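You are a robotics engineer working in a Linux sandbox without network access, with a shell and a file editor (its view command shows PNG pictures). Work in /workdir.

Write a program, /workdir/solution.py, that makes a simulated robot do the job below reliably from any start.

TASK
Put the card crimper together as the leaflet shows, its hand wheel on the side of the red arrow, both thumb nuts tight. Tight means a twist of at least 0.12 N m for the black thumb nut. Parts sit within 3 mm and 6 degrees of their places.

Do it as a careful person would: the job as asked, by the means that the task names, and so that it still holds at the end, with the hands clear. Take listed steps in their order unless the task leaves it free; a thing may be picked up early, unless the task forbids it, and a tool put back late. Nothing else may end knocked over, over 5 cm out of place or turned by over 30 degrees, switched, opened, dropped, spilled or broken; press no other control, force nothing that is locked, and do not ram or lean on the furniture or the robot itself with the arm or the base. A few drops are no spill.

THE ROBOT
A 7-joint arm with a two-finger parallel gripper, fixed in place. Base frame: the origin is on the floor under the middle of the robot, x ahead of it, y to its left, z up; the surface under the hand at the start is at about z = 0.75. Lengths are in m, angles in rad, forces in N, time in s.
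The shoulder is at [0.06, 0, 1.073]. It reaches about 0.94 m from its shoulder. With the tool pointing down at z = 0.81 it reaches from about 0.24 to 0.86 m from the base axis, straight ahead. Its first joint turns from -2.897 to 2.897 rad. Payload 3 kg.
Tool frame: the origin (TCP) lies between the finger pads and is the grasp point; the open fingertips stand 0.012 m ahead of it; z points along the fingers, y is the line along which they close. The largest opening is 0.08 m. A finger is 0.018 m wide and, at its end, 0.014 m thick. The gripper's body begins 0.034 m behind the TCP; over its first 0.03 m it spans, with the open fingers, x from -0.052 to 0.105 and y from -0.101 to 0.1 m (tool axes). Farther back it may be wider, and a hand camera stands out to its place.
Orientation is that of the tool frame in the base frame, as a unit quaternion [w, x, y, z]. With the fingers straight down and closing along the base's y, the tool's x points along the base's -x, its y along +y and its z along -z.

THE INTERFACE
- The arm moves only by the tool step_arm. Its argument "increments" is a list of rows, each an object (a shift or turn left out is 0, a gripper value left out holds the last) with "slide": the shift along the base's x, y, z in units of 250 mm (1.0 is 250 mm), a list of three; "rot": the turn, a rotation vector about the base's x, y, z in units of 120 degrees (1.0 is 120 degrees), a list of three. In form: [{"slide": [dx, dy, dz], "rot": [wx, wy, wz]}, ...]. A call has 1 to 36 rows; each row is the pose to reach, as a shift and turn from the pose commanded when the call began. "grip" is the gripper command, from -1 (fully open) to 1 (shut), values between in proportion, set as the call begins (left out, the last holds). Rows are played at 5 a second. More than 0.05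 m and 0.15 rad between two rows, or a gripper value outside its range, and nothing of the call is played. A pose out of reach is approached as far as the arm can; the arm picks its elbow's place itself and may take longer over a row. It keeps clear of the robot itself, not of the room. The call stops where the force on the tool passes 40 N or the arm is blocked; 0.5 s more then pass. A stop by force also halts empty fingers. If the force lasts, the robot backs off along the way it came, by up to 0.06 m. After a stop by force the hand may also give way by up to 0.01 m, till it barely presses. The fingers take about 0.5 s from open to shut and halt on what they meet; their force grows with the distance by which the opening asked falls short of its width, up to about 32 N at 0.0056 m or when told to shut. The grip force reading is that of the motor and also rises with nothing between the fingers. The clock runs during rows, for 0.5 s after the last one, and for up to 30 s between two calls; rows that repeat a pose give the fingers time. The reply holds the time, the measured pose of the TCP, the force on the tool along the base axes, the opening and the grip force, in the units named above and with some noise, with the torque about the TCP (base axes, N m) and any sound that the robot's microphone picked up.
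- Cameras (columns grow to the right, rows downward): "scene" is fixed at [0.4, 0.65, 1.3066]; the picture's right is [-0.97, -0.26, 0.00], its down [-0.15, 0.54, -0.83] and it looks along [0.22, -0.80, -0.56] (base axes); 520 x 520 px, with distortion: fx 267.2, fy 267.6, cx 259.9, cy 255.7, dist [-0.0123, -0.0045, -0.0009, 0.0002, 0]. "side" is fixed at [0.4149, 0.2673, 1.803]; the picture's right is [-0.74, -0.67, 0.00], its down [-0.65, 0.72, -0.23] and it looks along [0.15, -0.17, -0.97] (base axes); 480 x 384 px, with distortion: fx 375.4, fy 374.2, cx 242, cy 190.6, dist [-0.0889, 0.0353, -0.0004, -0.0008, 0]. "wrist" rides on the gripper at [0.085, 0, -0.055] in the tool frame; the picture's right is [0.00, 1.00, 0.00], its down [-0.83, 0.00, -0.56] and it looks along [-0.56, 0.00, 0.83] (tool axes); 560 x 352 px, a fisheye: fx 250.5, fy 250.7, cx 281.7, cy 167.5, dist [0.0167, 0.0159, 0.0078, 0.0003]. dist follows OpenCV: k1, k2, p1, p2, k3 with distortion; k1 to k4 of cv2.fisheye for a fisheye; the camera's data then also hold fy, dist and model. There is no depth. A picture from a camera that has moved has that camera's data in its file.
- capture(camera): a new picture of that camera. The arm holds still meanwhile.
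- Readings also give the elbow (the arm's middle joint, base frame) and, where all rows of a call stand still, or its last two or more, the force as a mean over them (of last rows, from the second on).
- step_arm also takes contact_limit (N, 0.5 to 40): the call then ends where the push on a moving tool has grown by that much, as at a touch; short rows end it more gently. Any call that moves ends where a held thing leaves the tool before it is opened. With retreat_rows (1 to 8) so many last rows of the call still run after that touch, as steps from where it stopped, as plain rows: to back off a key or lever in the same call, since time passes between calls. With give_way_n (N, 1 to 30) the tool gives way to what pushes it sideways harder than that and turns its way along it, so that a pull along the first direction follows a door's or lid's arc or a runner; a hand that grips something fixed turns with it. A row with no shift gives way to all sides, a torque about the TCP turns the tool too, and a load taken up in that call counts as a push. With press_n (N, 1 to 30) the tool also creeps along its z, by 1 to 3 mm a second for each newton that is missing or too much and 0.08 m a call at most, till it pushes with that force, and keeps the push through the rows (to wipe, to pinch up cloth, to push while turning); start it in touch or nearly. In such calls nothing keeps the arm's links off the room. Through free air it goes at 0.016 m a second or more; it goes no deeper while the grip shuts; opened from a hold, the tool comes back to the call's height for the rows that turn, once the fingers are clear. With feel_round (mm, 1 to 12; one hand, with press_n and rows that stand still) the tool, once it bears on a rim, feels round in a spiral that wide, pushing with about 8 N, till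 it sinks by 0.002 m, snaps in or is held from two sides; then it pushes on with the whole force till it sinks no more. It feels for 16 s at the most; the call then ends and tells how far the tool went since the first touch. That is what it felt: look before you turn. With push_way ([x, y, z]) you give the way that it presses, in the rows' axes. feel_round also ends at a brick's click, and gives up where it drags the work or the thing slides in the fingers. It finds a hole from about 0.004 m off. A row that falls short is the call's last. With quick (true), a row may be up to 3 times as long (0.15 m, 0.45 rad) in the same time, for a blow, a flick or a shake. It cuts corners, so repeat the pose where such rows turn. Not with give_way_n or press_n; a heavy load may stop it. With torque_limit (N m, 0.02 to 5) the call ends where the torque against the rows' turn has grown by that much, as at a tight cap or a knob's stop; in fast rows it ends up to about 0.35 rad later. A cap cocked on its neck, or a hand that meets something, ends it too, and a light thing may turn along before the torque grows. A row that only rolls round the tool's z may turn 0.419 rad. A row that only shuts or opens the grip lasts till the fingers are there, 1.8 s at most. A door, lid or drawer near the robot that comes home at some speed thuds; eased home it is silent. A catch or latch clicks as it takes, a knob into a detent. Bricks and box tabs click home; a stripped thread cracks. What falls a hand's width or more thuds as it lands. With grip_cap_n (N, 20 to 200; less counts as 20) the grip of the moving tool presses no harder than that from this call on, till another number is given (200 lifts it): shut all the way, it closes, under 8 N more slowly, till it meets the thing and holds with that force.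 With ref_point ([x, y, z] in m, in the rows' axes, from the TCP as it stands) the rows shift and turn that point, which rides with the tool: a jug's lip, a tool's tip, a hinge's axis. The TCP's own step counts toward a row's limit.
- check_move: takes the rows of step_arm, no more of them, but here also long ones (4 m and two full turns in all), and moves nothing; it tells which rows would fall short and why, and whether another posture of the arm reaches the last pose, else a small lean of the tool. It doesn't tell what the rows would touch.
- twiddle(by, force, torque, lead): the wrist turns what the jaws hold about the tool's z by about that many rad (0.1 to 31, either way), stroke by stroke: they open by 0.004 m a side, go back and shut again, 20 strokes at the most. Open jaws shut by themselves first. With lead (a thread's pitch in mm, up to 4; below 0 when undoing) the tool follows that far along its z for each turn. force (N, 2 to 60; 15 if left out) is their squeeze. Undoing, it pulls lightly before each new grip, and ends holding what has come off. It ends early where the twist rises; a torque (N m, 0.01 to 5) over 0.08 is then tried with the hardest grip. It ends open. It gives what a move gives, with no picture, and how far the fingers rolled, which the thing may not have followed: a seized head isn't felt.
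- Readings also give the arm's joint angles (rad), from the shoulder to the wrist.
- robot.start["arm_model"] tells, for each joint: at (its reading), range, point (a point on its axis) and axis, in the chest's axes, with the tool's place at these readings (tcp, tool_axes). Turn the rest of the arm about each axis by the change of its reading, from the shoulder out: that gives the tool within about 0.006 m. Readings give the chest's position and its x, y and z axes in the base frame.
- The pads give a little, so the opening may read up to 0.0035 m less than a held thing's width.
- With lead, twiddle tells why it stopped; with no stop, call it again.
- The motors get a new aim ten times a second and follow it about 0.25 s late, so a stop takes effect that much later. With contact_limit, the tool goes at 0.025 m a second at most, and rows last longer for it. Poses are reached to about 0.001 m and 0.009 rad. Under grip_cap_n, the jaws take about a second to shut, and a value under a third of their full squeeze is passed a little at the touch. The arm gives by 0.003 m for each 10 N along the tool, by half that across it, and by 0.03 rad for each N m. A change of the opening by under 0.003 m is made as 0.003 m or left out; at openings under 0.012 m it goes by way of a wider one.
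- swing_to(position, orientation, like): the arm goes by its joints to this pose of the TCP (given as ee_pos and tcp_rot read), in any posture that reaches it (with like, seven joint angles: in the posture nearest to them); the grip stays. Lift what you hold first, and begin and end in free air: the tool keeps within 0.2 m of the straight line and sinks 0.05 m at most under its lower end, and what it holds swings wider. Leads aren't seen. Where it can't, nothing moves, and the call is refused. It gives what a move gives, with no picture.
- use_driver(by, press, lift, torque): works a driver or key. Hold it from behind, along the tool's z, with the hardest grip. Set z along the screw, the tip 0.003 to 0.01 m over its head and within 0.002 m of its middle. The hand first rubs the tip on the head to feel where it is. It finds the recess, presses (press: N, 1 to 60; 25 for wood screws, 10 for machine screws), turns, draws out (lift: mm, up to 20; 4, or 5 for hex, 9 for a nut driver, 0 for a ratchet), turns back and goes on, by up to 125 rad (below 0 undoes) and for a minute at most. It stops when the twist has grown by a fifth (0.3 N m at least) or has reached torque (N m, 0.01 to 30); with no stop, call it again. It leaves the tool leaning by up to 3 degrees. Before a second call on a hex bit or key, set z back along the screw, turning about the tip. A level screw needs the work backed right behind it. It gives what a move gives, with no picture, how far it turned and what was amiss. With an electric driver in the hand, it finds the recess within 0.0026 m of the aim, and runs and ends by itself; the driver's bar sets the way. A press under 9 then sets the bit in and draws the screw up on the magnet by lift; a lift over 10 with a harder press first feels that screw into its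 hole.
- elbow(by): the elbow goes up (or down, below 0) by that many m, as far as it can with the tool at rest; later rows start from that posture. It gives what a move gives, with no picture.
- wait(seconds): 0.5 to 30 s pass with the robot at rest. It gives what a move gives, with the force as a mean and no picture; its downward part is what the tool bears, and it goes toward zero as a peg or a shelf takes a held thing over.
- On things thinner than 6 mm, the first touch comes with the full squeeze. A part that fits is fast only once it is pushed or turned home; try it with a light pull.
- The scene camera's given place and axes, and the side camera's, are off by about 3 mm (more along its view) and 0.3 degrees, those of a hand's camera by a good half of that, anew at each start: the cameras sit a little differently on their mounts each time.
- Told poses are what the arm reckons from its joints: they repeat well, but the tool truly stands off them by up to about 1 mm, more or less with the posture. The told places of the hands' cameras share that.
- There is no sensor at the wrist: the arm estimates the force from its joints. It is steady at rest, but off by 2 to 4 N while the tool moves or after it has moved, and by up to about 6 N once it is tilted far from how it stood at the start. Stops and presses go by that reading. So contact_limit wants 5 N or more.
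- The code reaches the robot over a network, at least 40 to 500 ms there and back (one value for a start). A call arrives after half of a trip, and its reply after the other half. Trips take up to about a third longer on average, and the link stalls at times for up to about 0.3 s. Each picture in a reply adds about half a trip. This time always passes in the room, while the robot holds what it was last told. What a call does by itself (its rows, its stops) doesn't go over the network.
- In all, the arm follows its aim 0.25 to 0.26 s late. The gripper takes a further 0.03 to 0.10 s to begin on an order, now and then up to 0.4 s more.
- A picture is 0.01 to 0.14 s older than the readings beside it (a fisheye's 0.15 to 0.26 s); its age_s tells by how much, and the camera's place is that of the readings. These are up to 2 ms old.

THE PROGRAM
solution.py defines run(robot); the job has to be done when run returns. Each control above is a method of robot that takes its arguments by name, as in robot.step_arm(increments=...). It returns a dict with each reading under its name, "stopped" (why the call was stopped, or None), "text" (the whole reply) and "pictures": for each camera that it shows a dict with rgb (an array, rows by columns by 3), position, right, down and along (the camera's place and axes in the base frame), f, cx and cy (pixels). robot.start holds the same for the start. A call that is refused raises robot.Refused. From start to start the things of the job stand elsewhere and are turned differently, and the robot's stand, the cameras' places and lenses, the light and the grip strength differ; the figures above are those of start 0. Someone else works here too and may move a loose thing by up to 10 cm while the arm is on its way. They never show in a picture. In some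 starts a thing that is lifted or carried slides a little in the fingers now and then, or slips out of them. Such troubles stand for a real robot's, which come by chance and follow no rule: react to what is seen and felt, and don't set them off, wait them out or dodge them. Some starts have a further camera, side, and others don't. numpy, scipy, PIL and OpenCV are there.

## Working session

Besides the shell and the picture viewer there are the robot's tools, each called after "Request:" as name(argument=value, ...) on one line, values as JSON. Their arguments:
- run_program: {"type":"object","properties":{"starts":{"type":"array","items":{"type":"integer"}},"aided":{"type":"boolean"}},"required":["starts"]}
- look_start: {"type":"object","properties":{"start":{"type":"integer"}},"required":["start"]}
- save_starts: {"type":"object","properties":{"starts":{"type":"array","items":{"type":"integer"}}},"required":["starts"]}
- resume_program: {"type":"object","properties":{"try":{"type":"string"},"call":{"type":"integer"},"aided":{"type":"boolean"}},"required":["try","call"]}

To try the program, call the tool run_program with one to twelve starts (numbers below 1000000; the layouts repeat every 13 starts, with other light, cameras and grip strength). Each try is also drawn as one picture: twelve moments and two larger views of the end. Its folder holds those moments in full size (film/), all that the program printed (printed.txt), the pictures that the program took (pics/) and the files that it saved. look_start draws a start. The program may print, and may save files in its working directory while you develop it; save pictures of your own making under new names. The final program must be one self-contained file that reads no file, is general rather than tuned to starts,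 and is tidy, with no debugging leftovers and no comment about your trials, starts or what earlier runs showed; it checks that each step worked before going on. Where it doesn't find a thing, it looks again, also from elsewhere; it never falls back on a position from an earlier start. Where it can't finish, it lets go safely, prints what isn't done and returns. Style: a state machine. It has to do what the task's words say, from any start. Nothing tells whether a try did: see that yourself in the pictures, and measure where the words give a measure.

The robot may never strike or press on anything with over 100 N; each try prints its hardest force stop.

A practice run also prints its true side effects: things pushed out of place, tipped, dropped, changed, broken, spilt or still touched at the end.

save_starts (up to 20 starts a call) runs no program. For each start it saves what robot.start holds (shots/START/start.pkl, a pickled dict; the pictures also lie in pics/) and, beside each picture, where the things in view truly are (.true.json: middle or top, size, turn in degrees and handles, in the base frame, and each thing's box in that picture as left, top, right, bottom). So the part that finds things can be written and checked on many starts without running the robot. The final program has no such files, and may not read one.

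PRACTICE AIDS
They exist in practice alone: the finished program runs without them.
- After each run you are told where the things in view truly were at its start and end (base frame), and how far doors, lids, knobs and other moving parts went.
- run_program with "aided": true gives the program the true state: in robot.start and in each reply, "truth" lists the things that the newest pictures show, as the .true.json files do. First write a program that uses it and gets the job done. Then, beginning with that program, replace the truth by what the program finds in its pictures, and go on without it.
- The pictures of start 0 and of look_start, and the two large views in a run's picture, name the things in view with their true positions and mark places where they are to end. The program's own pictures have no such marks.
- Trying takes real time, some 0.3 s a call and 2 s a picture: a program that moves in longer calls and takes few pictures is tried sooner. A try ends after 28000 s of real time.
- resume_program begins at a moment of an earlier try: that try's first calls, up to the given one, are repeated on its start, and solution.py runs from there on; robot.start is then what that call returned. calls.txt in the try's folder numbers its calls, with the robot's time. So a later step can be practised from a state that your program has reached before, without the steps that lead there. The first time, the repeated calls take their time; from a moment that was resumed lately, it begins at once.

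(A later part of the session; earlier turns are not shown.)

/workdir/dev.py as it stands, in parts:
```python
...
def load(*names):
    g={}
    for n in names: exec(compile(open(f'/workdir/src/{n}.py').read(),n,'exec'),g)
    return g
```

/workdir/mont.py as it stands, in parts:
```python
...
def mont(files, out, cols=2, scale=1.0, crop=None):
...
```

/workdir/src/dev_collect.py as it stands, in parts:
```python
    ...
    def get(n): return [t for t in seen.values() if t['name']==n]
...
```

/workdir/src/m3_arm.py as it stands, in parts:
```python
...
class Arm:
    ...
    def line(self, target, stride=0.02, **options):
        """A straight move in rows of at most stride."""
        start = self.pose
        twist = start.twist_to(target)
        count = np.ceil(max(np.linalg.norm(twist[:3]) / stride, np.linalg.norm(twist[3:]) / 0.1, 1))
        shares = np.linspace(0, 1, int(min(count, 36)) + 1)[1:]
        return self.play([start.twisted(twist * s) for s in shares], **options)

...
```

```bash
cd /workdir; cat src/m3_arm.py src/dev_log.py src/dev_collect.py; cat dev.py mont.py geo.py
```

```text
# ----------------------------------------------------------------------------
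# The arm
# ----------------------------------------------------------------------------

DOWN = np.diag([-1.0, 1.0, -1.0])
WIDE_OPEN = 80 * MM


class Trouble(Exception):
    """A step did not go as planned."""


def tool_axes(yaw, pitch=0.0):
    """Fingers down, the camera looking toward yaw; a positive pitch raises the camera."""
    return turn(yaw * Z) @ turn(pitch * Y) @ DOWN


class Kinematics:
    """The arm's joints, for many postures at once."""

    def __init__(self, start):
        model = start["arm_model"]
        chest = Pose(start["chest position"], np.array(start["chest axes"]).T)
        self.zero, self.range = np.array(model["at"]), np.array(model["range"])
        self.points, self.axes = chest @ model["point"], np.array(model["axis"]) @ chest.R.T
        self.tool = chest @ Pose(model["tcp"], np.array(model["tool_axes"]).T)
        self.shoulder = self.points[0]

    def forward(self, q):
        """The tool's places and orientations, and each joint's point and axis."""
        R, p = np.tile(np.eye(3), (len(q), 1, 1)), np.zeros((len(q), 3))
        points, axes = [], []
        for k, (point, axis) in enumerate(zip(self.points, self.axes)):
            points.append(R @ point + p)
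            axes.append(R @ axis)
            R = R @ Rotation.from_rotvec(np.outer(q[:, k] - self.zero[k], unit(axis))).as_matrix()
            p = points[-1] - R @ point
        return R @ self.tool.p + p, R @ self.tool.R, np.stack(points, 1), np.stack(axes, 1)

    def solve(self, poses):
        """Elbow-up postures for tool poses, and the strain of each (inf if out of reach)."""
        p, R = np.array([t.p for t in poses]), np.array([t.R for t in poses])
        bearing = np.arctan2(p[:, 1] - self.shoulder[1], p[:, 0] - self.shoulder[0])
        yaw = np.arctan2(R[:, 1, 0] + R[:, 0, 1], R[:, 0, 0] - R[:, 1, 1]) + np.pi
        lo, hi = self.range.T
        middle = (lo[6] + hi[6]) / 2
        q = np.tile([0, 0.4, 0, 1.9, 0, 1.0, 0], (len(p), 1))
        q[:, 0], q[:, 6] = bearing, (bearing - yaw - middle + np.pi) % (2 * np.pi) - np.pi + middle
        free = [0, 1, 3, 4, 5, 6]
        for _ in range(30):
            at, axes_at, points, axes = self.forward(q)
            spin = Rotation.from_matrix(R @ axes_at.transpose(0, 2, 1)).as_rotvec()
            miss = np.hstack([p - at, 0.2 * spin])
            J = np.concatenate([np.cross(axes, at[:, None] - points), 0.2 * axes], 2)[:, free]
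            step = np.linalg.solve(J @ J.transpose(0, 2, 1) + 2e-4 * np.eye(6), J @ miss[..., None])
            q[:, free] += np.clip(step[..., 0], -0.4, 0.4)
            q = np.clip(q, lo + 0.1, hi - 0.1)
            q[:, 3] = np.maximum(q[:, 3], 0.62)
        slack = np.minimum(q - lo, hi - q)
        strain = (np.sum(np.maximum(0.6 - slack, 0) ** 2, 1) * 6 + 0.3 * q[:, 4] ** 2
                  + 4 * np.maximum(1.1 - q[:, 3], 0) ** 2)
        return q, np.where(np.linalg.norm(miss, axis=1) < 1.5 * MM, strain, np.inf)

    def skin(self, q):
        """Points on the underside of the forearm and the wrist."""
        points = self.forward(q[None])[2][0]
        line = np.vstack([np.linspace(points[3], points[4], 16), np.linspace(points[4], points[6], 5)])
        around = unit(np.array([d for d in itertools.product((-1, 0, 1), (-1, 0, 1), (-1, 0)) if any(d)]))
        return (line[:, None] + 0.065 * around).reshape(-1, 3)


class Arm:
    """Moves by measured poses, and keeps the newest readings."""

    def __init__(self, robot):
        self.robot, self.reading = robot, robot.start
        self.kinematics = Kinematics(robot.start)

    @property
    def pose(self):
        w, x, y, z = self.reading["tcp_rot"]
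        return Pose(self.reading["ee_pos"], Rotation.from_quat([x, y, z, w]).as_matrix())

    @property
    def gap(self):
        return self.reading["finger_gap"]

    @property
    def joints(self):
        return np.array(self.reading["joint angles"])

    @property
    def force(self):
        return np.array(self.reading["wrist_force"])

    def call(self, control, **arguments):
        """Runs a control and returns why it stopped, if it did."""
        self.reading = getattr(self.robot, control)(**arguments)
        return self.reading["stopped"]

    def play(self, poses, **options):
        """Plays poses as rows, each taken as a shift and turn from the measured pose."""
        start = self.pose
        twists = [start.twist_to(pose) for pose in poses]
        rows = [{"slide": (t[:3] / 0.25).tolist(), "rot": (t[3:] / (120 * DEG)).tolist()} for t in twists]
        return self.call("step_arm", increments=rows, **options)

    def line(self, target, stride=0.02, **options):
        """A straight move in rows of at most stride."""
        start = self.pose
        twist = start.twist_to(target)
        count = np.ceil(max(np.linalg.norm(twist[:3]) / stride, np.linalg.norm(twist[3:]) / 0.1, 1))
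        shares = np.linspace(0, 1, int(min(count, 36)) + 1)[1:]
        return self.play([start.twisted(twist * s) for s in shares], **options)

    def follow(self, path, pace=1.0):
        """Follows a dense path with a soft start and end; a stop is a Trouble."""
        steps = [a.twist_to(b) for a, b in zip(path, path[1:])]
        effort = [max(np.linalg.norm(t[:3]) / 0.045, np.linalg.norm(t[3:]) / 0.13) / pace for t in steps]
        marks = np.r_[0, np.cumsum(effort)]
        ramp = np.arange(1, int(np.ceil(marks[-1])) + 4)
        speed = np.minimum(np.minimum(ramp, ramp[::-1]) / 3, 1)
        rows = []
        for mark in np.cumsum(speed) / speed.sum() * marks[-1]:
            k = min(np.searchsorted(marks, mark, "right"), len(steps)) - 1
            rows.append(path[k].twisted(steps[k] * (mark - marks[k]) / (effort[k] + 1e-9)))
        while rows:
            turned = [np.linalg.norm(self.pose.twist_to(row)[3:]) > 2.8 for row in rows[:36]]
            count = turned.index(True) if any(turned) else len(turned)
            stopped = self.play(rows[:count])
            if stopped:
                raise Trouble(stopped)
            rows = rows[count:]
            if rows and np.linalg.norm(self.pose.twist_to(rows[0]) * [20, 20, 20, 7, 7, 7]) > 1:
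                return self.follow([self.pose] + rows, pace)

    def grip(self, gap, **options):
        """Opens or shuts the fingers to gap with the tool at rest."""
        return self.play([self.pose] * 3, grip=float(np.clip(1 - 2 * gap / WIDE_OPEN, -1, 1)), **options)

    def route(self, target, relief, load=None):
        """A path to target that rises only as far as it must to pass over everything."""
        start = self.pose
        (goal,), (strain,) = self.kinematics.solve([target])
        if not np.isfinite(strain):
            raise Trouble("the pose is out of reach")
        swing = np.abs(goal - self.joints).max()
        shares = np.linspace(0, 1, 3 + int(max(swing / 0.08, np.linalg.norm(target.p - start.p) / 0.012)))
        (begin,), _ = self.kinematics.solve([start])
        if abs(begin[6] - self.joints[6]) > 2.5:
            begin = self.joints
        turns = self.kinematics.forward(begin + shares[:, None] * (goal - begin))[1]
        misses = turn_vector(start.R @ turns[0].T), turn_vector(target.R @ turns[-1].T)
        turns = [turn((1 - s) * misses[0] + s * misses[1]) @ R for s, R in zip(shares, turns)]
        hub = self.kinematics.shoulder
        ends = np.array([[heading(t.p - hub), np.hypot(*(t.p - hub)[:2]), t.p[2]] for t in (start, target)])
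        bearing, radius, height = (ends[0] + shares[:, None] * (ends[1] - ends[0])).T
        places = np.c_[hub[0] + radius * np.cos(bearing), hub[1] + radius * np.sin(bearing), height]
        skin = np.vstack([HAND_BODY_SKIN, finger_skin(round(self.gap, 3))] + ([] if load is None else [load]))
        needed = np.array([p[2] - relief.headroom(Pose(p, R) @ skin, 14 * MM) for p, R in zip(places, turns)])
        top = int(np.argmax(needed))
        needed = np.r_[np.maximum.accumulate(needed[:top]), np.maximum.accumulate(needed[top:][::-1])[::-1]]
        travel = np.linalg.norm(np.diff(places[:, :2], axis=0), axis=1).sum() * shares
        ramps = np.max(needed[None] - np.maximum(np.abs(travel[:, None] - travel[None]) - 0.015, 0), axis=1)
        places[:, 2] = np.maximum(height, ramps)
        return [start] + [Pose(p, R) for p, R in zip(places, turns)] + [target]

    def tidy_elbow(self):
        """Brings a drifted elbow back up, where it leaves the arm most reach."""
        if abs(self.joints[2]) > 0.5:
            self.call("elbow", by=0.3)


import pickle as _pickle, time as _time, zlib as _zlib
class LogRobot:
    def __init__(s, robot):
        s.r=robot; s.Refused=robot.Refused; s.start=dict(robot.start); s.log=[]; s.last=robot.start; s.n=0
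        if 'arm_model' not in s.start: s.start['arm_model']=ARM_MODEL
    def __getattr__(s,name):
        f=getattr(s.r,name)
        def g(**kw):
            r=f(**kw); s.n+=1
            if name=='capture':
                p=dict(r['pictures'][kw['camera']]); p['png']=cv2.imencode('.png',p.pop('rgb'))[1]
                s.log.append(dict(pic=p,reading={k:v for k,v in s.last.items() if k not in('pictures','truth')},truth=r.get('truth'),tag=TAG[0],n=s.n))
            elif 'ee_pos' in r:
                s.last=r
                if r['stopped'] or name in('twiddle','elbow') or 'press_n' in kw or 'sound' in r['text']: print('   [%d %s]'%(s.n,name),r['stopped'],{k:v for k,v in r.items() if k not in('pictures','truth','text','stopped','elbow','chest position','chest axes','tcp_rot')})
            return r
        return g
    def save(s): _pickle.dump(dict(log=s.log,start={k:v for k,v in s.start.items() if k!='pictures'}),open('log.pkl','wb'))
TAG=[None]
ARM_MODEL={'at': [-0.02356, -0.50475, -0.01972, 2.73703, -0.01169, 0.90897, -0.03368], 'range': [[-2.86234, 2.86234], [-1.72788, 1.72788], [-2.86234, 2.86234], [0.10472, 3.03687], [-2.86234, 2.86234], [-0.57596, 3.12414], [-3.64774, 2.07694]], 'point': [[0.06, 0.0, 0.0], [0.06, 0.0, 0.0], [-0.0928, 0.0036, 0.2766], [-0.0206, 0.0003, 0.3165], [0.3328, -0.0125, 0.1457], [0.3328, -0.0125, 0.1457], [0.4208, -0.0154, 0.0387]], 'axis': [[0.0, 0.0, 1.0], [0.0235, 0.9997, 0.0], [-0.4835, 0.0114, 0.8753], [0.0407, 0.9991, 0.0095], [0.7887, -0.0263, -0.6143], [0.0336, 0.9994, 0.0004], [0.0004, 0.0003, -1.0]], 'tcp': [0.4209, -0.0154, -0.0613], 'tool_axes': [[-1.0, -0.0001, -0.0004], [-0.0001, 1.0, 0.0003], [0.0004, 0.0003, -1.0]]}
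np.set_printoptions(precision=4,suppress=True,linewidth=200)

def run(robot):
    robot=LogRobot(robot)
    try: collect(robot)
    finally: robot.save()
def collect(robot):
    arm=Arm(robot); hub=arm.kinematics.shoulder
    seen={}
    def shot(tag):
        TAG[0]=tag
        r=robot.capture(camera='wrist')
        for t in r['truth']:
            k=[k for k in seen if k[0]==t['name'] and ('nut' not in k[0] and 'block' not in k[0] or np.linalg.norm(np.array(seen[k]['centre'])-t['centre'])<0.01)]
            seen[k[0] if k else (t['name'],len(seen))]=t
    flat=Relief([],(0.3,0),1.0,0.004)
    bs=[-60,-30,0,30,60,85]
    if heading(arm.pose.p-hub)>0.2: bs=bs[::-1]
    for b in bs:
        b*=DEG
        T=Pose(hub*[1,1,0]+[0.52*np.cos(b),0.52*np.sin(b),1.06],tool_axes(b,14*DEG))
        arm.follow(arm.route(T,flat)); shot('survey')
    def get(n): return [t for t in seen.values() if t['name']==n]
    things=[]
    f=get('crimper frame')[0]; F=Pose(f['centre'][:2]+[0.75],turn(Z*f['yaw']*DEG)); things.append(Thing('frame',FRAME,F))
    for t in get('crimper leaflet'):
        things.append(Thing('leaflet',LEAFLET,Pose(t['centre'],turn(Z*t['yaw']*DEG)@turn(X*55*DEG))))
    for t in seen.values():
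        if t['name'] not in('crimper frame','crimper leaflet'):
            s=np.array(t.get('size',[.2,.2,.07]))*500; s[2]+=8
            things.append(Thing('x',Shape([box((-s[0],s[0]),(-s[1],s[1]),(-s[2],s[2]))],0.01),Pose(t['centre'],turn(Z*t.get('yaw',0)*DEG))))
    relief=Relief(things,(0.3,0),1.0,0.004)
    skin=np.vstack([HAND_BODY_SKIN,finger_skin(0.08)])
    def look(P,dist,dyaw,pitch,tag):
        P=np.array(P); b=heading(P-hub)
        for extra in (0,0.03,0.06,0.1):
          for dp in (0,-10,-20,-30):
            R=tool_axes(b+dyaw*DEG,(pitch+dp)*DEG); C=R@CAMERA_MOUNT.R
            T=Pose(P-(dist+extra)*C[:,2],C)@CAMERA_MOUNT.inv
            if relief.headroom(T@skin,0.012)>0 and arm.kinematics.solve([T])[1][0]<2:
                arm.follow(arm.route(T,relief)); arm.tidy_elbow(); shot(tag)
                return
        print('no view',tag)
    for dy,p in ((-85,5),(0,20),(90,-5),(165,10)): look(F.p+[0,0,0.06],0.24,dy,p,'frame')
    for n in ('hand wheel roller','plain roller','crimper bridge'):
        for t in get(n):
            for dy,p in ((35,5),(-35,5)): look(t['centre'],0.22,dy,p,n)
    for n in ('brass pressure block','black thumb nut'):
        for t in get(n):
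            for dy,p in ((45,0),(-45,0)): look(t['centre'],0.16,dy,p,n)
import sys, pickle, json, glob, time
sys.path.insert(0,'/workdir')
import numpy as np, cv2
from mont import mont
def load(*names):
    g={}
    for n in names: exec(compile(open(f'/workdir/src/{n}.py').read(),n,'exec'),g)
    return g
import sys, cv2, numpy as np
def mont(files, out, cols=2, scale=1.0, crop=None):
    ims=[]
    for f in files:
        i=cv2.imread(f) if isinstance(f,str) else f
        if crop: i=i[crop[1]:crop[3],crop[0]:crop[2]]
        i=cv2.resize(i,None,fx=scale,fy=scale,interpolation=cv2.INTER_CUBIC)
        if isinstance(f,str): cv2.putText(i,f.split('/')[-1][:12],(4,14),0,0.45,(255,0,255),1)
        ims.append(i)
    h=max(i.shape[0] for i in ims); w=max(i.shape[1] for i in ims)
    rows=(len(ims)+cols-1)//cols
    M=np.zeros((h*rows,w*cols,3),np.uint8)
    for k,i in enumerate(ims): M[k//cols*h:k//cols*h+i.shape[0],k%cols*w:k%cols*w+i.shape[1]]=i
    cv2.imwrite(out,M)
if __name__=='__main__':
    mont(sys.argv[4:], sys.argv[1], int(sys.argv[2]), float(sys.argv[3]))
import numpy as np, cv2
from scipy.spatial.transform import Rotation as Rot
from lib0 import q2R, Rz, Ry, Rx, DOWN
class Cam:
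    def __init__(s, pic):
        s.p=np.array(pic['position'],float)
        R=np.array([pic['right'],pic['down'],pic['along']],float).T
        u,_,vt=np.linalg.svd(R); s.R=u@vt
        s.f=np.array([pic['f'],pic.get('fy',pic['f'])]); s.c=np.array([pic['cx'],pic['cy']])
        s.k=np.array(pic.get('dist',[0]*5),float); s.fish=pic.get('model')=='fisheye'
        s.rgb=pic.get('rgb')
    def pix(s,Q):
        if s.fish:
            r=np.hypot(Q[...,0],Q[...,1])+1e-12; t=np.arctan2(r,Q[...,2]); t2=t*t; k=s.k
            d=t*(1+t2*(k[0]+t2*(k[1]+t2*(k[2]+t2*k[3]))))
            return Q[...,:2]*(d/r)[...,None]*s.f+s.c
        x,y=Q[...,0]/Q[...,2],Q[...,1]/Q[...,2]; r2=x*x+y*y; k=s.k
        g=1+k[0]*r2+k[1]*r2*r2+k[4]*r2**3
        return np.stack([x*g+2*k[2]*x*y+k[3]*(r2+2*x*x), y*g+k[2]*(r2+2*y*y)+2*k[3]*x*y],-1)*s.f+s.c
    def proj(s,P): return s.pix((np.asarray(P,float)-s.p)@s.R)
    def ray(s,uv):
        m=(np.asarray(uv,float)-s.c)/s.f
        d=np.hypot(m[...,0],m[...,1])+1e-12; t=d.copy(); k=s.k
        if s.fish:
            for _ in range(12):
                t2=t*t; t=d/(1+t2*(k[0]+t2*(k[1]+t2*(k[2]+t2*k[3]))))
            Q=np.concatenate([m*(np.sin(t)/d)[...,None],np.cos(t)[...,None]],-1)
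        else:
            for _ in range(12):
                t=d/(1+k[0]*t*t+k[1]*t**4)
            Q=np.concatenate([m*(t/d)[...,None],np.ones_like(t)[...,None]],-1); Q/=np.linalg.norm(Q,axis=-1,keepdims=True)
        return Q@s.R.T
def rectify(cam, O, ax, ay, xr, yr, res):
    xs=np.arange(xr[0],xr[1],res); ys=np.arange(yr[0],yr[1],res)
    X,Y=np.meshgrid(xs,ys)
    uv=cam.proj(np.asarray(O)+X[...,None]*np.asarray(ax)+Y[...,None]*np.asarray(ay)).astype(np.float32)
    return cv2.remap(cam.rgb,uv[...,0],uv[...,1],cv2.INTER_CUBIC)
def grid(im,xr,yr,res,step,col=(0,255,255)):
    im=im.copy(); o=im.copy()
    for x in np.arange(np.ceil(xr[0]/step)*step,xr[1],step):
        u=int(round((x-xr[0])/res)); cv2.line(o,(u,0),(u,im.shape[0]),col,1)
    for y in np.arange(np.ceil(yr[0]/step)*step,yr[1],step):
        v=int(round((y-yr[0])/res)); cv2.line(o,(0,v),(im.shape[1],v),col,1)
    im=cv2.addWeighted(im,0.75,o,0.25,0)
    for x in np.arange(np.ceil(xr[0]/step)*step,xr[1],step):
        cv2.putText(im,'%d'%round(x*1000),(int((x-xr[0])/res)-8,10),0,0.33,(255,0,255),1)
    for y in np.arange(np.ceil(yr[0]/step)*step,yr[1],step):
        cv2.putText(im,'%d'%round(y*1000),(0,int((y-yr[0])/res)+3),0,0.33,(255,0,255),1)
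    return im
```

```bash
cd /workdir; cat > data.py <<'E'
import pickle, cv2, numpy as np, glob
def path(s): return glob.glob(f'/workdir/runs/0*_start{s}/log.pkl')[0] if s in (0,5) and False else ('/workdir/runs/009_start%d/log.pkl'%s if s in (0,5) else '/workdir/runs/010_start%d/log.pkl'%s)
def getlog(p):
    if isinstance(p,int): p=path(p)
    d=pickle.load(open(p,'rb'))
    for e in d['log']:
        e['pic']['rgb']=cv2.imdecode(e['pic']['png'],1)
    return d
E
python3 -c "
from data import *; from mont import mont
d=getlog(3)
L=[e for e in d['log'] if e['tag']=='survey']
mont([e['pic']['rgb'][::-1,::-1,::-1] for e in L],'v/a.png',3,1.0)
print(L[2]['truth'])
print([ (k,v) for k,v in L[2]['pic'].items() if k not in('png','rgb')])
"
```

```text
[{'name': 'crimper frame', 'centre': [0.671, 0.196, 0.82], 'size': [0.22, 0.11, 0.141], 'yaw': 91.0, 'tilt': 0, 'foot_top_z': [0.75, 0.891]}, {'name': 'hand wheel roller', 'centre': [0.721, 0.463, 0.785], 'size': [0.19, 0.048, 0.048], 'yaw': -80.0, 'tilt': 0, 'foot_top_z': [0.761, 0.809]}, {'name': 'plain roller', 'centre': [0.598, 0.476, 0.776], 'size': [0.168, 0.036, 0.036], 'yaw': 155.0, 'tilt': 0, 'foot_top_z': [0.758, 0.794]}, {'name': 'brass pressure block', 'centre': [0.568, -0.031, 0.759], 'size': [0.023, 0.019, 0.03], 'yaw': -94.0, 'tilt': 90, 'foot_top_z': [0.75, 0.769]}, {'name': 'brass pressure block', 'centre': [0.668, -0.172, 0.773], 'size': [0.023, 0.019, 0.03], 'yaw': 147.0, 'tilt': 0, 'foot_top_z': [0.758, 0.788]}, {'name': 'crimper bridge', 'centre': [0.727, -0.078, 0.771], 'size': [0.176, 0.056, 0.01], 'yaw': -92.0, 'tilt': 0, 'foot_top_z': [0.766, 0.776]}, {'name': 'black thumb nut', 'centre': [0.684, 0.052, 0.758], 'size': [0.028, 0.028, 0.017], 'yaw': 178.0, 'tilt': 0, 'foot_top_z': [0.75, 0.767]}, {'name':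 'black thumb nut', 'centre': [0.648, 0.056, 0.763], 'size': [0.028, 0.028, 0.017], 'yaw': -9.0, 'tilt': 90, 'foot_top_z': [0.745, 0.781]}, {'name': 'bridge board', 'centre': [0.687, -0.077, 0.758], 'size': [0.215, 0.16, 0.016], 'yaw': -92.0, 'tilt': 0, 'foot_top_z': [0.75, 0.766]}, {'name': 'crimper leaflet', 'centre': [0.933, 0.172, 0.883], 'size': [0.42, 0.193, 0.265], 'yaw': -91.0, 'tilt': 0, 'foot_top_z': [0.75, 1.015]}]
[('position', array([5.1050e-01, 5.0000e-04, 1.1326e+00])), ('right', array([-0.0021,  1.    ,  0.0033])), ('down', array([9.373e-01, 8.000e-04, 3.485e-01])), ('along', array([ 0.3484,  0.0039, -0.9373])), ('f', 250.5), ('cx', 281.7), ('cy', 167.5), ('fy', 250.7), ('dist', array([0.0167, 0.0159, 0.0078, 0.0003])), ('model', 'fisheye'), ('age_s', 0.238)]
```

View /workdir/v/a.png

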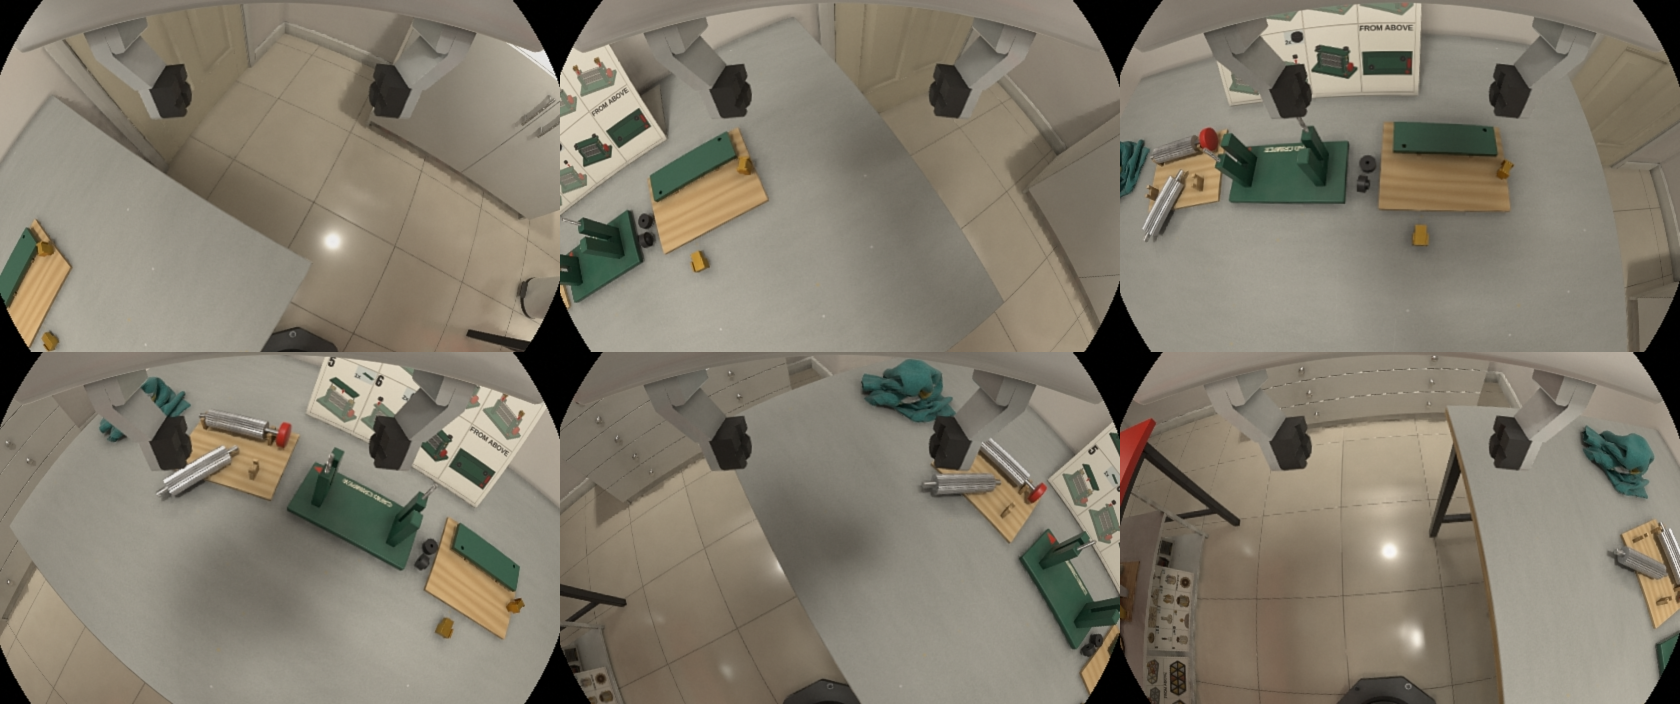

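```bash
cd /workdir; python3 -c "
from data import *; from mont import mont
ims=[]
for s in range(13):
    d=getlog(s)
    L=[e for e in d['log'] if e['tag']=='survey']
    f=[t for e in L for t in e['truth'] if t['name']=='crimper frame'][0]
    c=np.array(f['centre'])
    k=np.argmin([np.linalg.norm(e['pic']['position'][:2]-c[:2]) for e in L])
    i=L[k]['pic']['rgb'][::-1,::-1,::-1].copy(); cv2.putText(i,str(s),(10,340),0,1,(255,0,255),2); ims.append(i)
mont(ims[:3]+ims[4:],'v/a.png',3,1.0)
"
```

```text
(no output)
```

View /workdir/v/a.png

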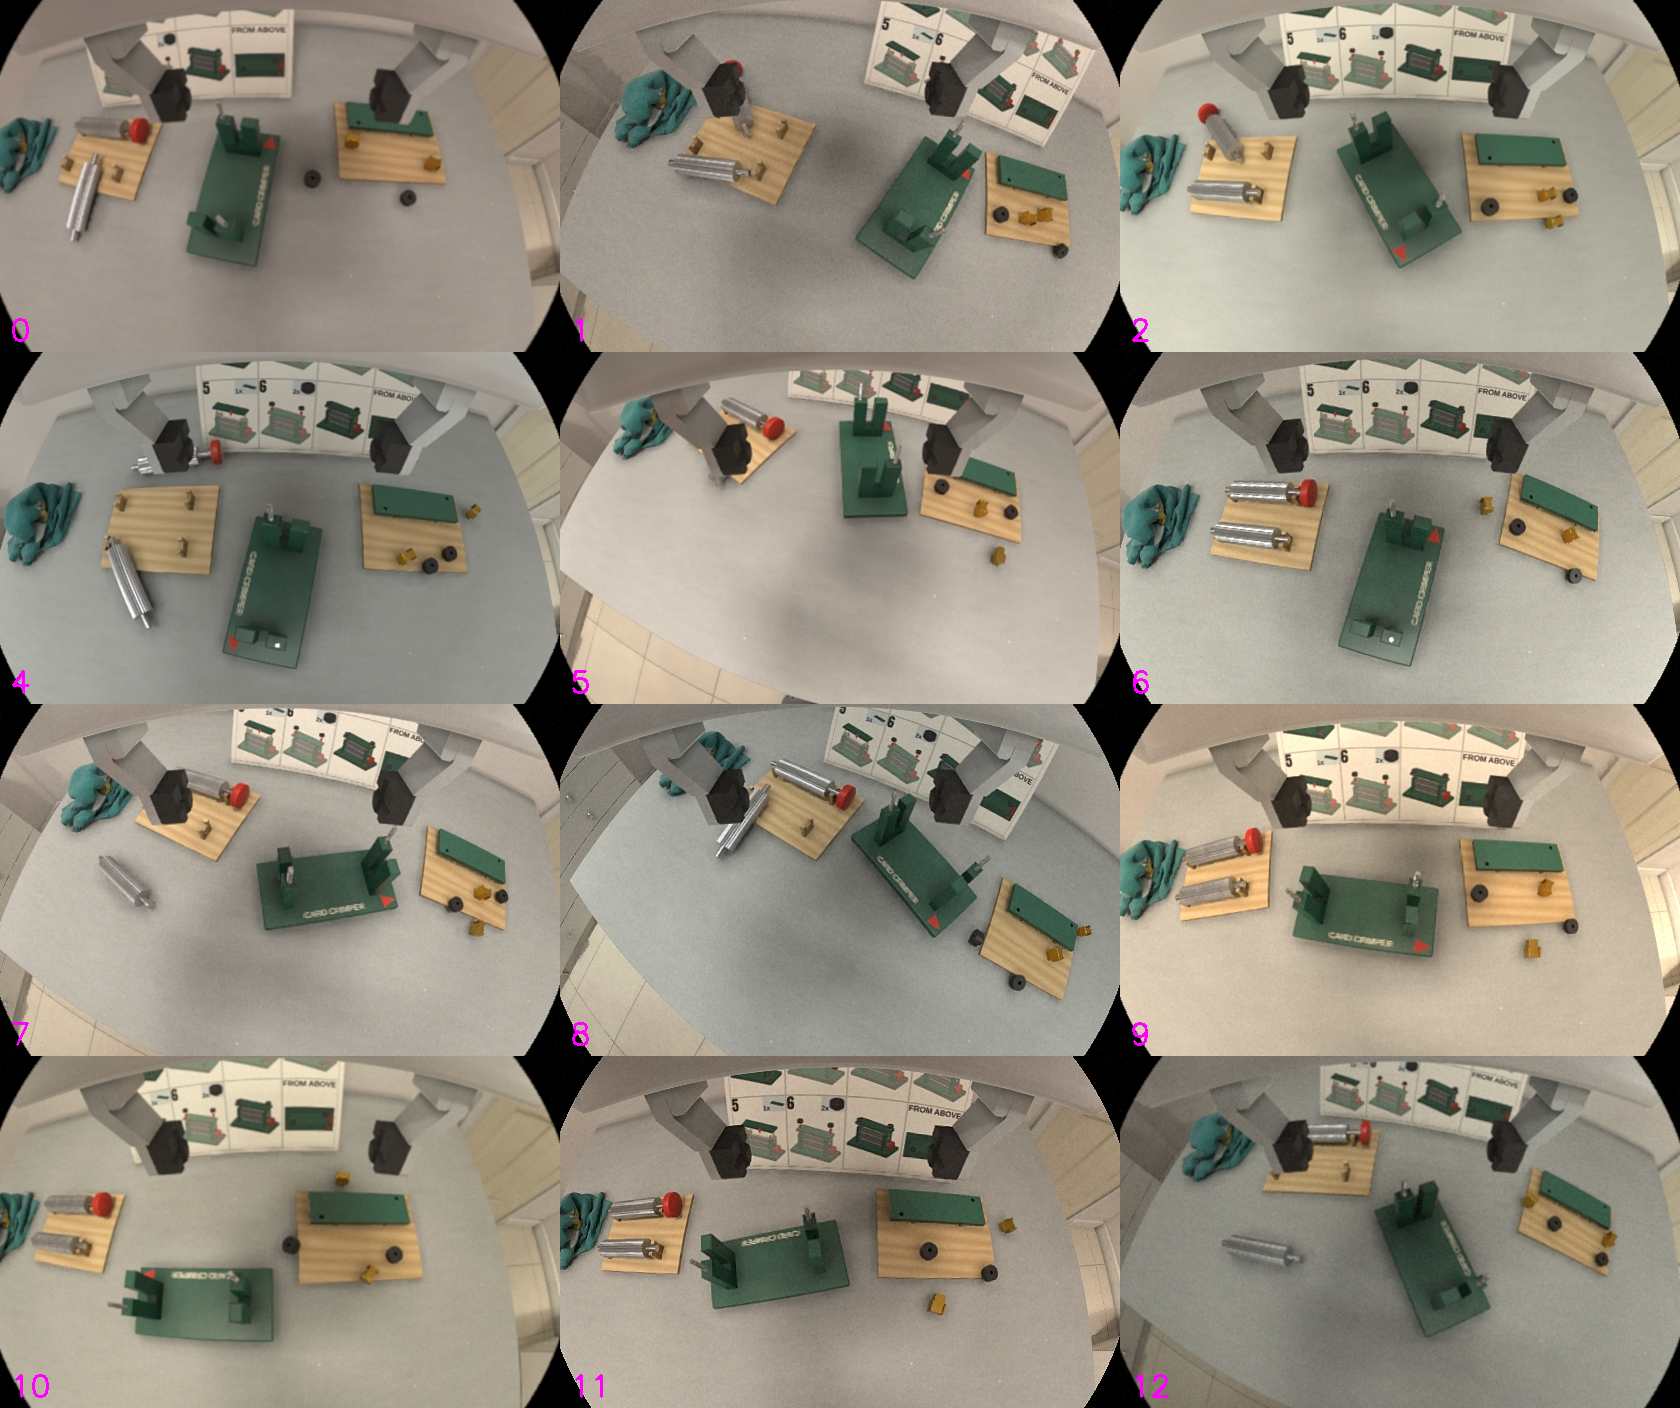

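```bash
cd /workdir; cat > t1.py <<'E'
from data import *; from mont import mont
ims=[]
for s in range(13):
    d=getlog(s)
    whites=[];H=np.zeros((200,200));C=np.zeros((200,200,3))
    allp=[]
    for e in d['log']:
        rgb=cv2.GaussianBlur(e['pic']['rgb'].astype(np.float32),(0,0),0.8)[10:220,60:500].reshape(-1,3)
        L=np.log(rgb+4); uv=np.c_[L[:,0]-L[:,1],L[:,2]-L[:,1]]
        m=(np.abs(uv).max(1)<0.22)&(rgb[:,1]>80)
        w=np.median(rgb[m],0); whites.append(w)
        allp.append(rgb)
    whites=np.array(whites); w=np.median(whites,0)
    print(s,w.round(),'G range',whites[:,1].min().round(),whites[:,1].max().round(),'u sd %.3f v sd %.3f'%(np.log(whites[:,0]/whites[:,1]).std(),np.log(whites[:,2]/whites[:,1]).std()))
    rgb=np.vstack(allp[6:]); L=np.log((rgb+4)/(w+4)); uv=np.c_[L[:,0]-L[:,1],L[:,2]-L[:,1]]
    ij=np.clip(((uv+[1.5,2.2])*[66,66]).astype(int),0,199)
    np.add.at(H,(ij[:,1],ij[:,0]),1); np.add.at(C,(ij[:,1],ij[:,0]),rgb)
    im=(C/np.maximum(H,1)[...,None]); a=np.clip(np.log(H+1)/6,0,1)[...,None]
    im=(im*a+255*(1-a)).astype(np.uint8)[...,::-1].copy()
    im=cv2.resize(im,None,fx=2,fy=2,interpolation=0)
    for t in np.arange(-2,2,0.5):
        cv2.line(im,(int((t+1.5)*132),0),(int((t+1.5)*132),400),(200,150,150) if t else (255,0,0),1); cv2.line(im,(0,int((t+2.2)*132)),(400,int((t+2.2)*132)),(200,150,150) if t else (255,0,0),1)
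    cv2.putText(im,str(s),(5,390),0,0.8,(0,0,0),2)
    ims.append(im)
mont([ims[i] for i in (0,2,4,5,8,9,11,12)],'v/a.png',4,1)
E
python3 t1.py
```

```text
0 [145. 135. 125.] G range 96.0 162.0 u sd 0.010 v sd 0.015
1 [152. 142. 131.] G range 112.0 163.0 u sd 0.020 v sd 0.023
2 [152. 148. 135.] G range 112.0 175.0 u sd 0.005 v sd 0.009
3 [136. 130. 119.] G range 101.0 144.0 u sd 0.016 v sd 0.021
4 [123. 123. 116.] G range 104.0 171.0 u sd 0.006 v sd 0.006
5 [169. 160. 148.] G range 136.0 211.0 u sd 0.012 v sd 0.015
6 [145. 141. 131.] G range 100.0 182.0 u sd 0.010 v sd 0.014
7 [148. 142. 131.] G range 113.0 169.0 u sd 0.010 v sd 0.015
8 [144. 145. 137.] G range 118.0 179.0 u sd 0.006 v sd 0.013
9 [177. 163. 143.] G range 110.0 206.0 u sd 0.005 v sd 0.010
10 [161. 152. 135.] G range 123.0 180.0 u sd 0.013 v sd 0.016
11 [149. 139. 126.] G range 111.0 177.0 u sd 0.010 v sd 0.014
12 [135. 133. 123.] G range 106.0 181.0 u sd 0.011 v sd 0.013
```

View /workdir/v/a.png

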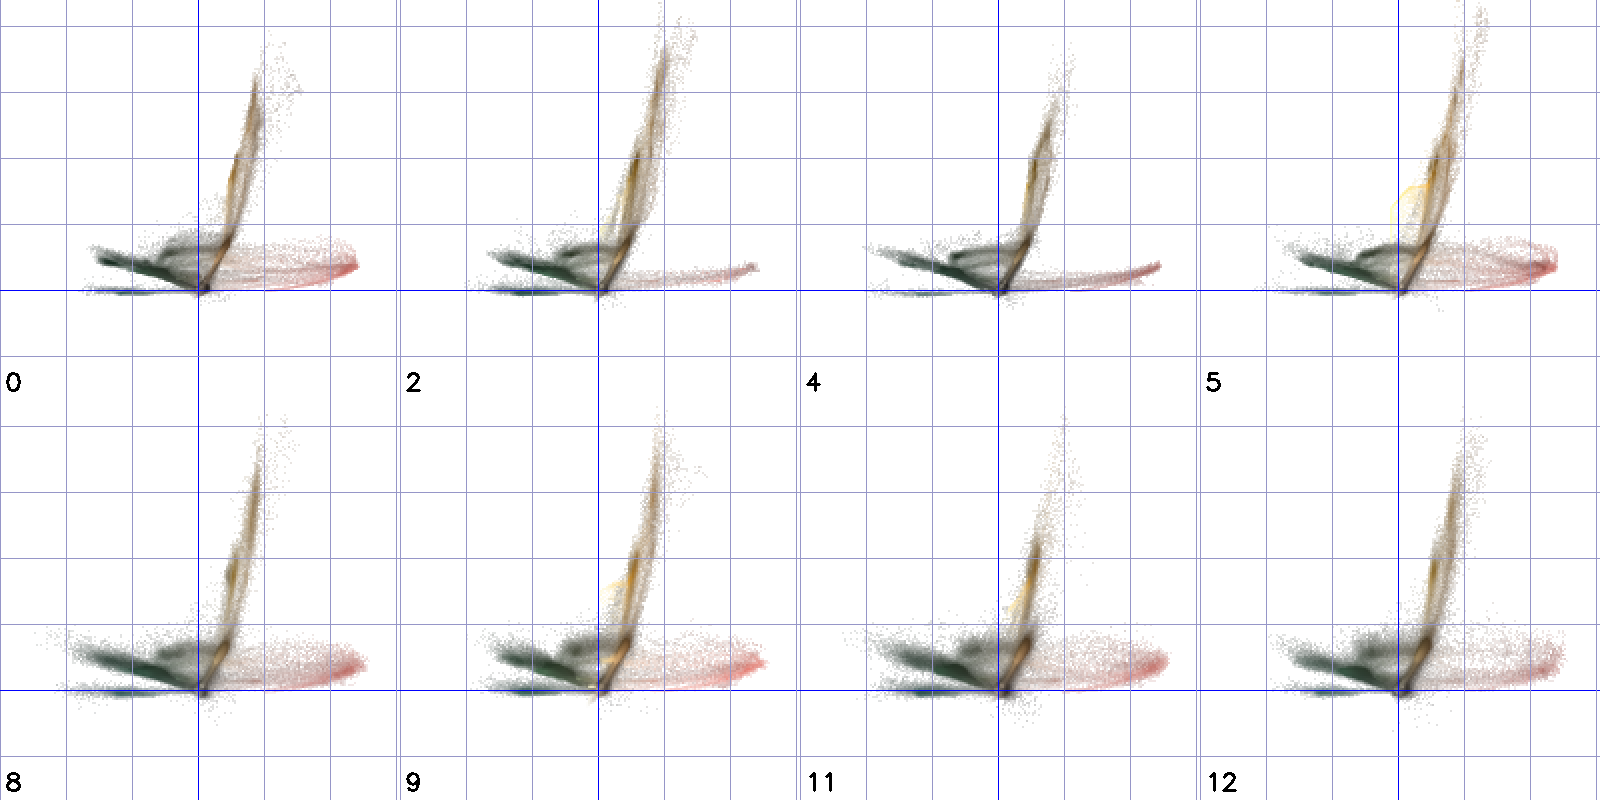

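```bash
cd /workdir; cat fitdims.py | head -70; python3 - <<'E'
from data import *
for s in range(13):
    d=getlog(s); seen={}
    for e in d['log'][:6]:
        for t in e['truth']: seen[(t['name'],tuple(np.round(t['centre'],2)))]=t
    print(s,sorted(set(k[0] for k in seen)) if s==0 else '', [ (t['centre'],t.get('size'),t.get('yaw')) for k,t in seen.items() if 'shirt' in k[0] or 'cradle' in k[0]])
E
```

```text
from dev import *
globals().update(load('m0_geom'))
from geo import Cam, q2R
FING=Shape([box((-11,11),(s*37,s*58),(-12,14)) for s in (1,-1)]+[box((-13,13),(s*44,s*75),(-36,-8)) for s in (1,-1)]+[box((-30,30),(-105,105),(-100,-33))])
class V:
    def __init__(s,e):
        s.c=Cam(e['pic']); s.told=Pose(s.c.p,s.c.R); s.tool=Pose(e['ee'],q2R(e['q']))
        s.im=cv2.GaussianBlur(e['pic']['rgb'].astype(np.float32),(0,0),0.6)
        s.im=np.sqrt(s.im+4)*16
    def eye(s,m): return s.told@Pose(m[:3],turn(m[3:]))
def measure(v,m,shape,pose,reach):
    E=v.eye(m); eye=pose.inv@E.p
    P,T,rim=shape.outline(eye)
    d=np.linalg.norm(P-eye,axis=1); rays=(P-eye)/d[:,None]
    ok=shape.cast(eye,rays,-0.0002)[0]>d
    W=pose@P
    ok&=FING.cast(v.tool.inv@E.p,unit(W-E.p)@v.tool.R)[0]>d
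    uv=v.c.pix(E.inv@W); t=v.c.pix(E.inv@(pose@(P+T*1e-4)))-uv
    ok&=np.linalg.norm(t,axis=1)>0.2*1e-4*250/d
    t=unit(t); n=np.c_[-t[:,1],t[:,0]]
    ok&=(uv[:,0]>10)&(uv[:,0]<550)&(uv[:,1]>8)&(uv[:,1]<344)&(np.linalg.norm(uv-v.c.c,axis=1)<275)
    idx=np.nonzero(ok)[0]
    if len(idx)==0: return None
    uv,n,t=uv[idx],n[idx],t[idx]
    ss=np.arange(-reach-1.5,reach+1.51,0.5)
    prof=0
    for k in (-1,0,1):
        q=(uv[:,None]+ss[None,:,None]*n[:,None]+k*t[:,None]).astype(np.float32)
        prof=prof+cv2.remap(v.im,q[...,0],q[...,1],cv2.INTER_CUBIC)/3
    g=np.linalg.norm(prof[:,2:]-prof[:,:-2],axis=2); s2=ss[1:-1]
    pk=(g[:,1:-1]>=g[:,:-2])&(g[:,1:-1]>g[:,2:])
    sc=np.where(pk,g[:,1:-1],0)*np.exp(-0.5*(s2[1:-1]/reach)**2)
    j=sc.argmax(1)+1; i=np.arange(len(j))
    a,b,c=g[i,j-1],g[i,j],g[i,j+1]
    off=s2[j]+0.5*np.clip(0.5*(a-c)/(a-2*b+c-1e-9),-1,1)
    good=(sc.max(1)>4)
    w=np.minimum(b/15,1)**2
    return idx[good],(uv+off[:,None]*n)[good],n[good],w[good]
def fit(views,make,dims,free,pose,m,posefree,mfree,reaches=(6,5,4,3,2,2,1.5,1.5),sp=2.5*MM,verbose=True):
    import builtins
    for reach in reaches:
        shape=make(dims,sp)
        M=[measure(v,m,shape,pose,reach) for v in views]
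        # anchor points to solids so that they follow the dimensions
        anchors=[]
        for v,mm in zip(views,M):
            if mm is None: anchors.append(None); continue
            P=shape.outline(pose.inv@v.eye(m).p)[0][mm[0]]
            allS=list(shape.solids)+list(shape.bores)
            def edge_d(s):
                q=np.sort(np.abs(np.abs((P-s.mid))-s.half),axis=1)
                return np.abs(s.distance(P))+ (q[:,1]*0.01 if s.rod_axis is None else 0)
            k=np.argmin([edge_d(s) for s in allS],axis=0)
            mid=np.array([s.mid for s in allS]); half=np.array([s.half for s in allS])
            anchors.append((k,(P-mid[k])/half[k]))
        def unpack(x):
            d=dict(dims)
            for k,nm in enumerate(free): d[nm]=dims[nm]+x[k]
            tw=np.zeros(6); tw[posefree]=x[len(free):len(free)+len(posefree)]*1e-3
            mm=m.copy(); mm[mfree]+=x[len(free)+len(posefree):]*1e-3
            return d,pose.twisted(tw),mm
        def res(x):
            d,p,mm=unpack(x); so,bo=make(d,None); allS=list(so)+list(bo)
            mid=np.array([s.mid for s in allS]); half=np.array([s.half for s in allS])
            out=[]
            for v,q,a in zip(views,M,anchors):
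                if q is None: continue
                P=mid[a[0]]+a[1]*half[a[0]]
                out.append(np.sum((v.c.pix(v.eye(mm).inv@(p@P))-q[1])*q[2],1))
            return np.concatenate(out)
0 ['black thumb nut', 'brass pressure block', 'bridge board', 'crimper bridge', 'crimper frame', 'crimper leaflet', 'hand wheel roller', 'plain roller', 'roller cradle'] [([0.717, 0.344, 0.769], [0.215, 0.16, 0.038], -99.0)]
1  [([0.721, -0.189, 0.769], [0.215, 0.16, 0.038], -142.0), ([0.923, -0.031, 0.782], None, None)]
2  [([0.669, 0.298, 0.769], [0.215, 0.16, 0.038], -92.0)]
3  [([0.679, 0.457, 0.769], [0.215, 0.16, 0.038], -80.0)]
4  [([0.667, 0.216, 0.769], [0.215, 0.16, 0.038], -90.0), ([0.675, 0.531, 0.782], None, None)]
5  []
6  [([0.683, 0.238, 0.769], [0.215, 0.16, 0.038], -96.0), ([0.675, 0.531, 0.782], None, None)]
7  [([0.293, 0.743, 0.769], [0.215, 0.16, 0.038], -57.0)]
8  [([0.683, 0.455, 0.769], [0.215, 0.16, 0.038], -94.0)]
9  [([0.68, 0.341, 0.769], [0.215, 0.16, 0.038], -81.0)]
10  [([0.672, 0.417, 0.769], [0.215, 0.16, 0.038], -94.0)]
11  [([0.666, 0.39, 0.769], [0.215, 0.16, 0.038], -89.0)]
12  [([0.306, 0.735, 0.769], [0.215, 0.16, 0.038], -35.0)]
```

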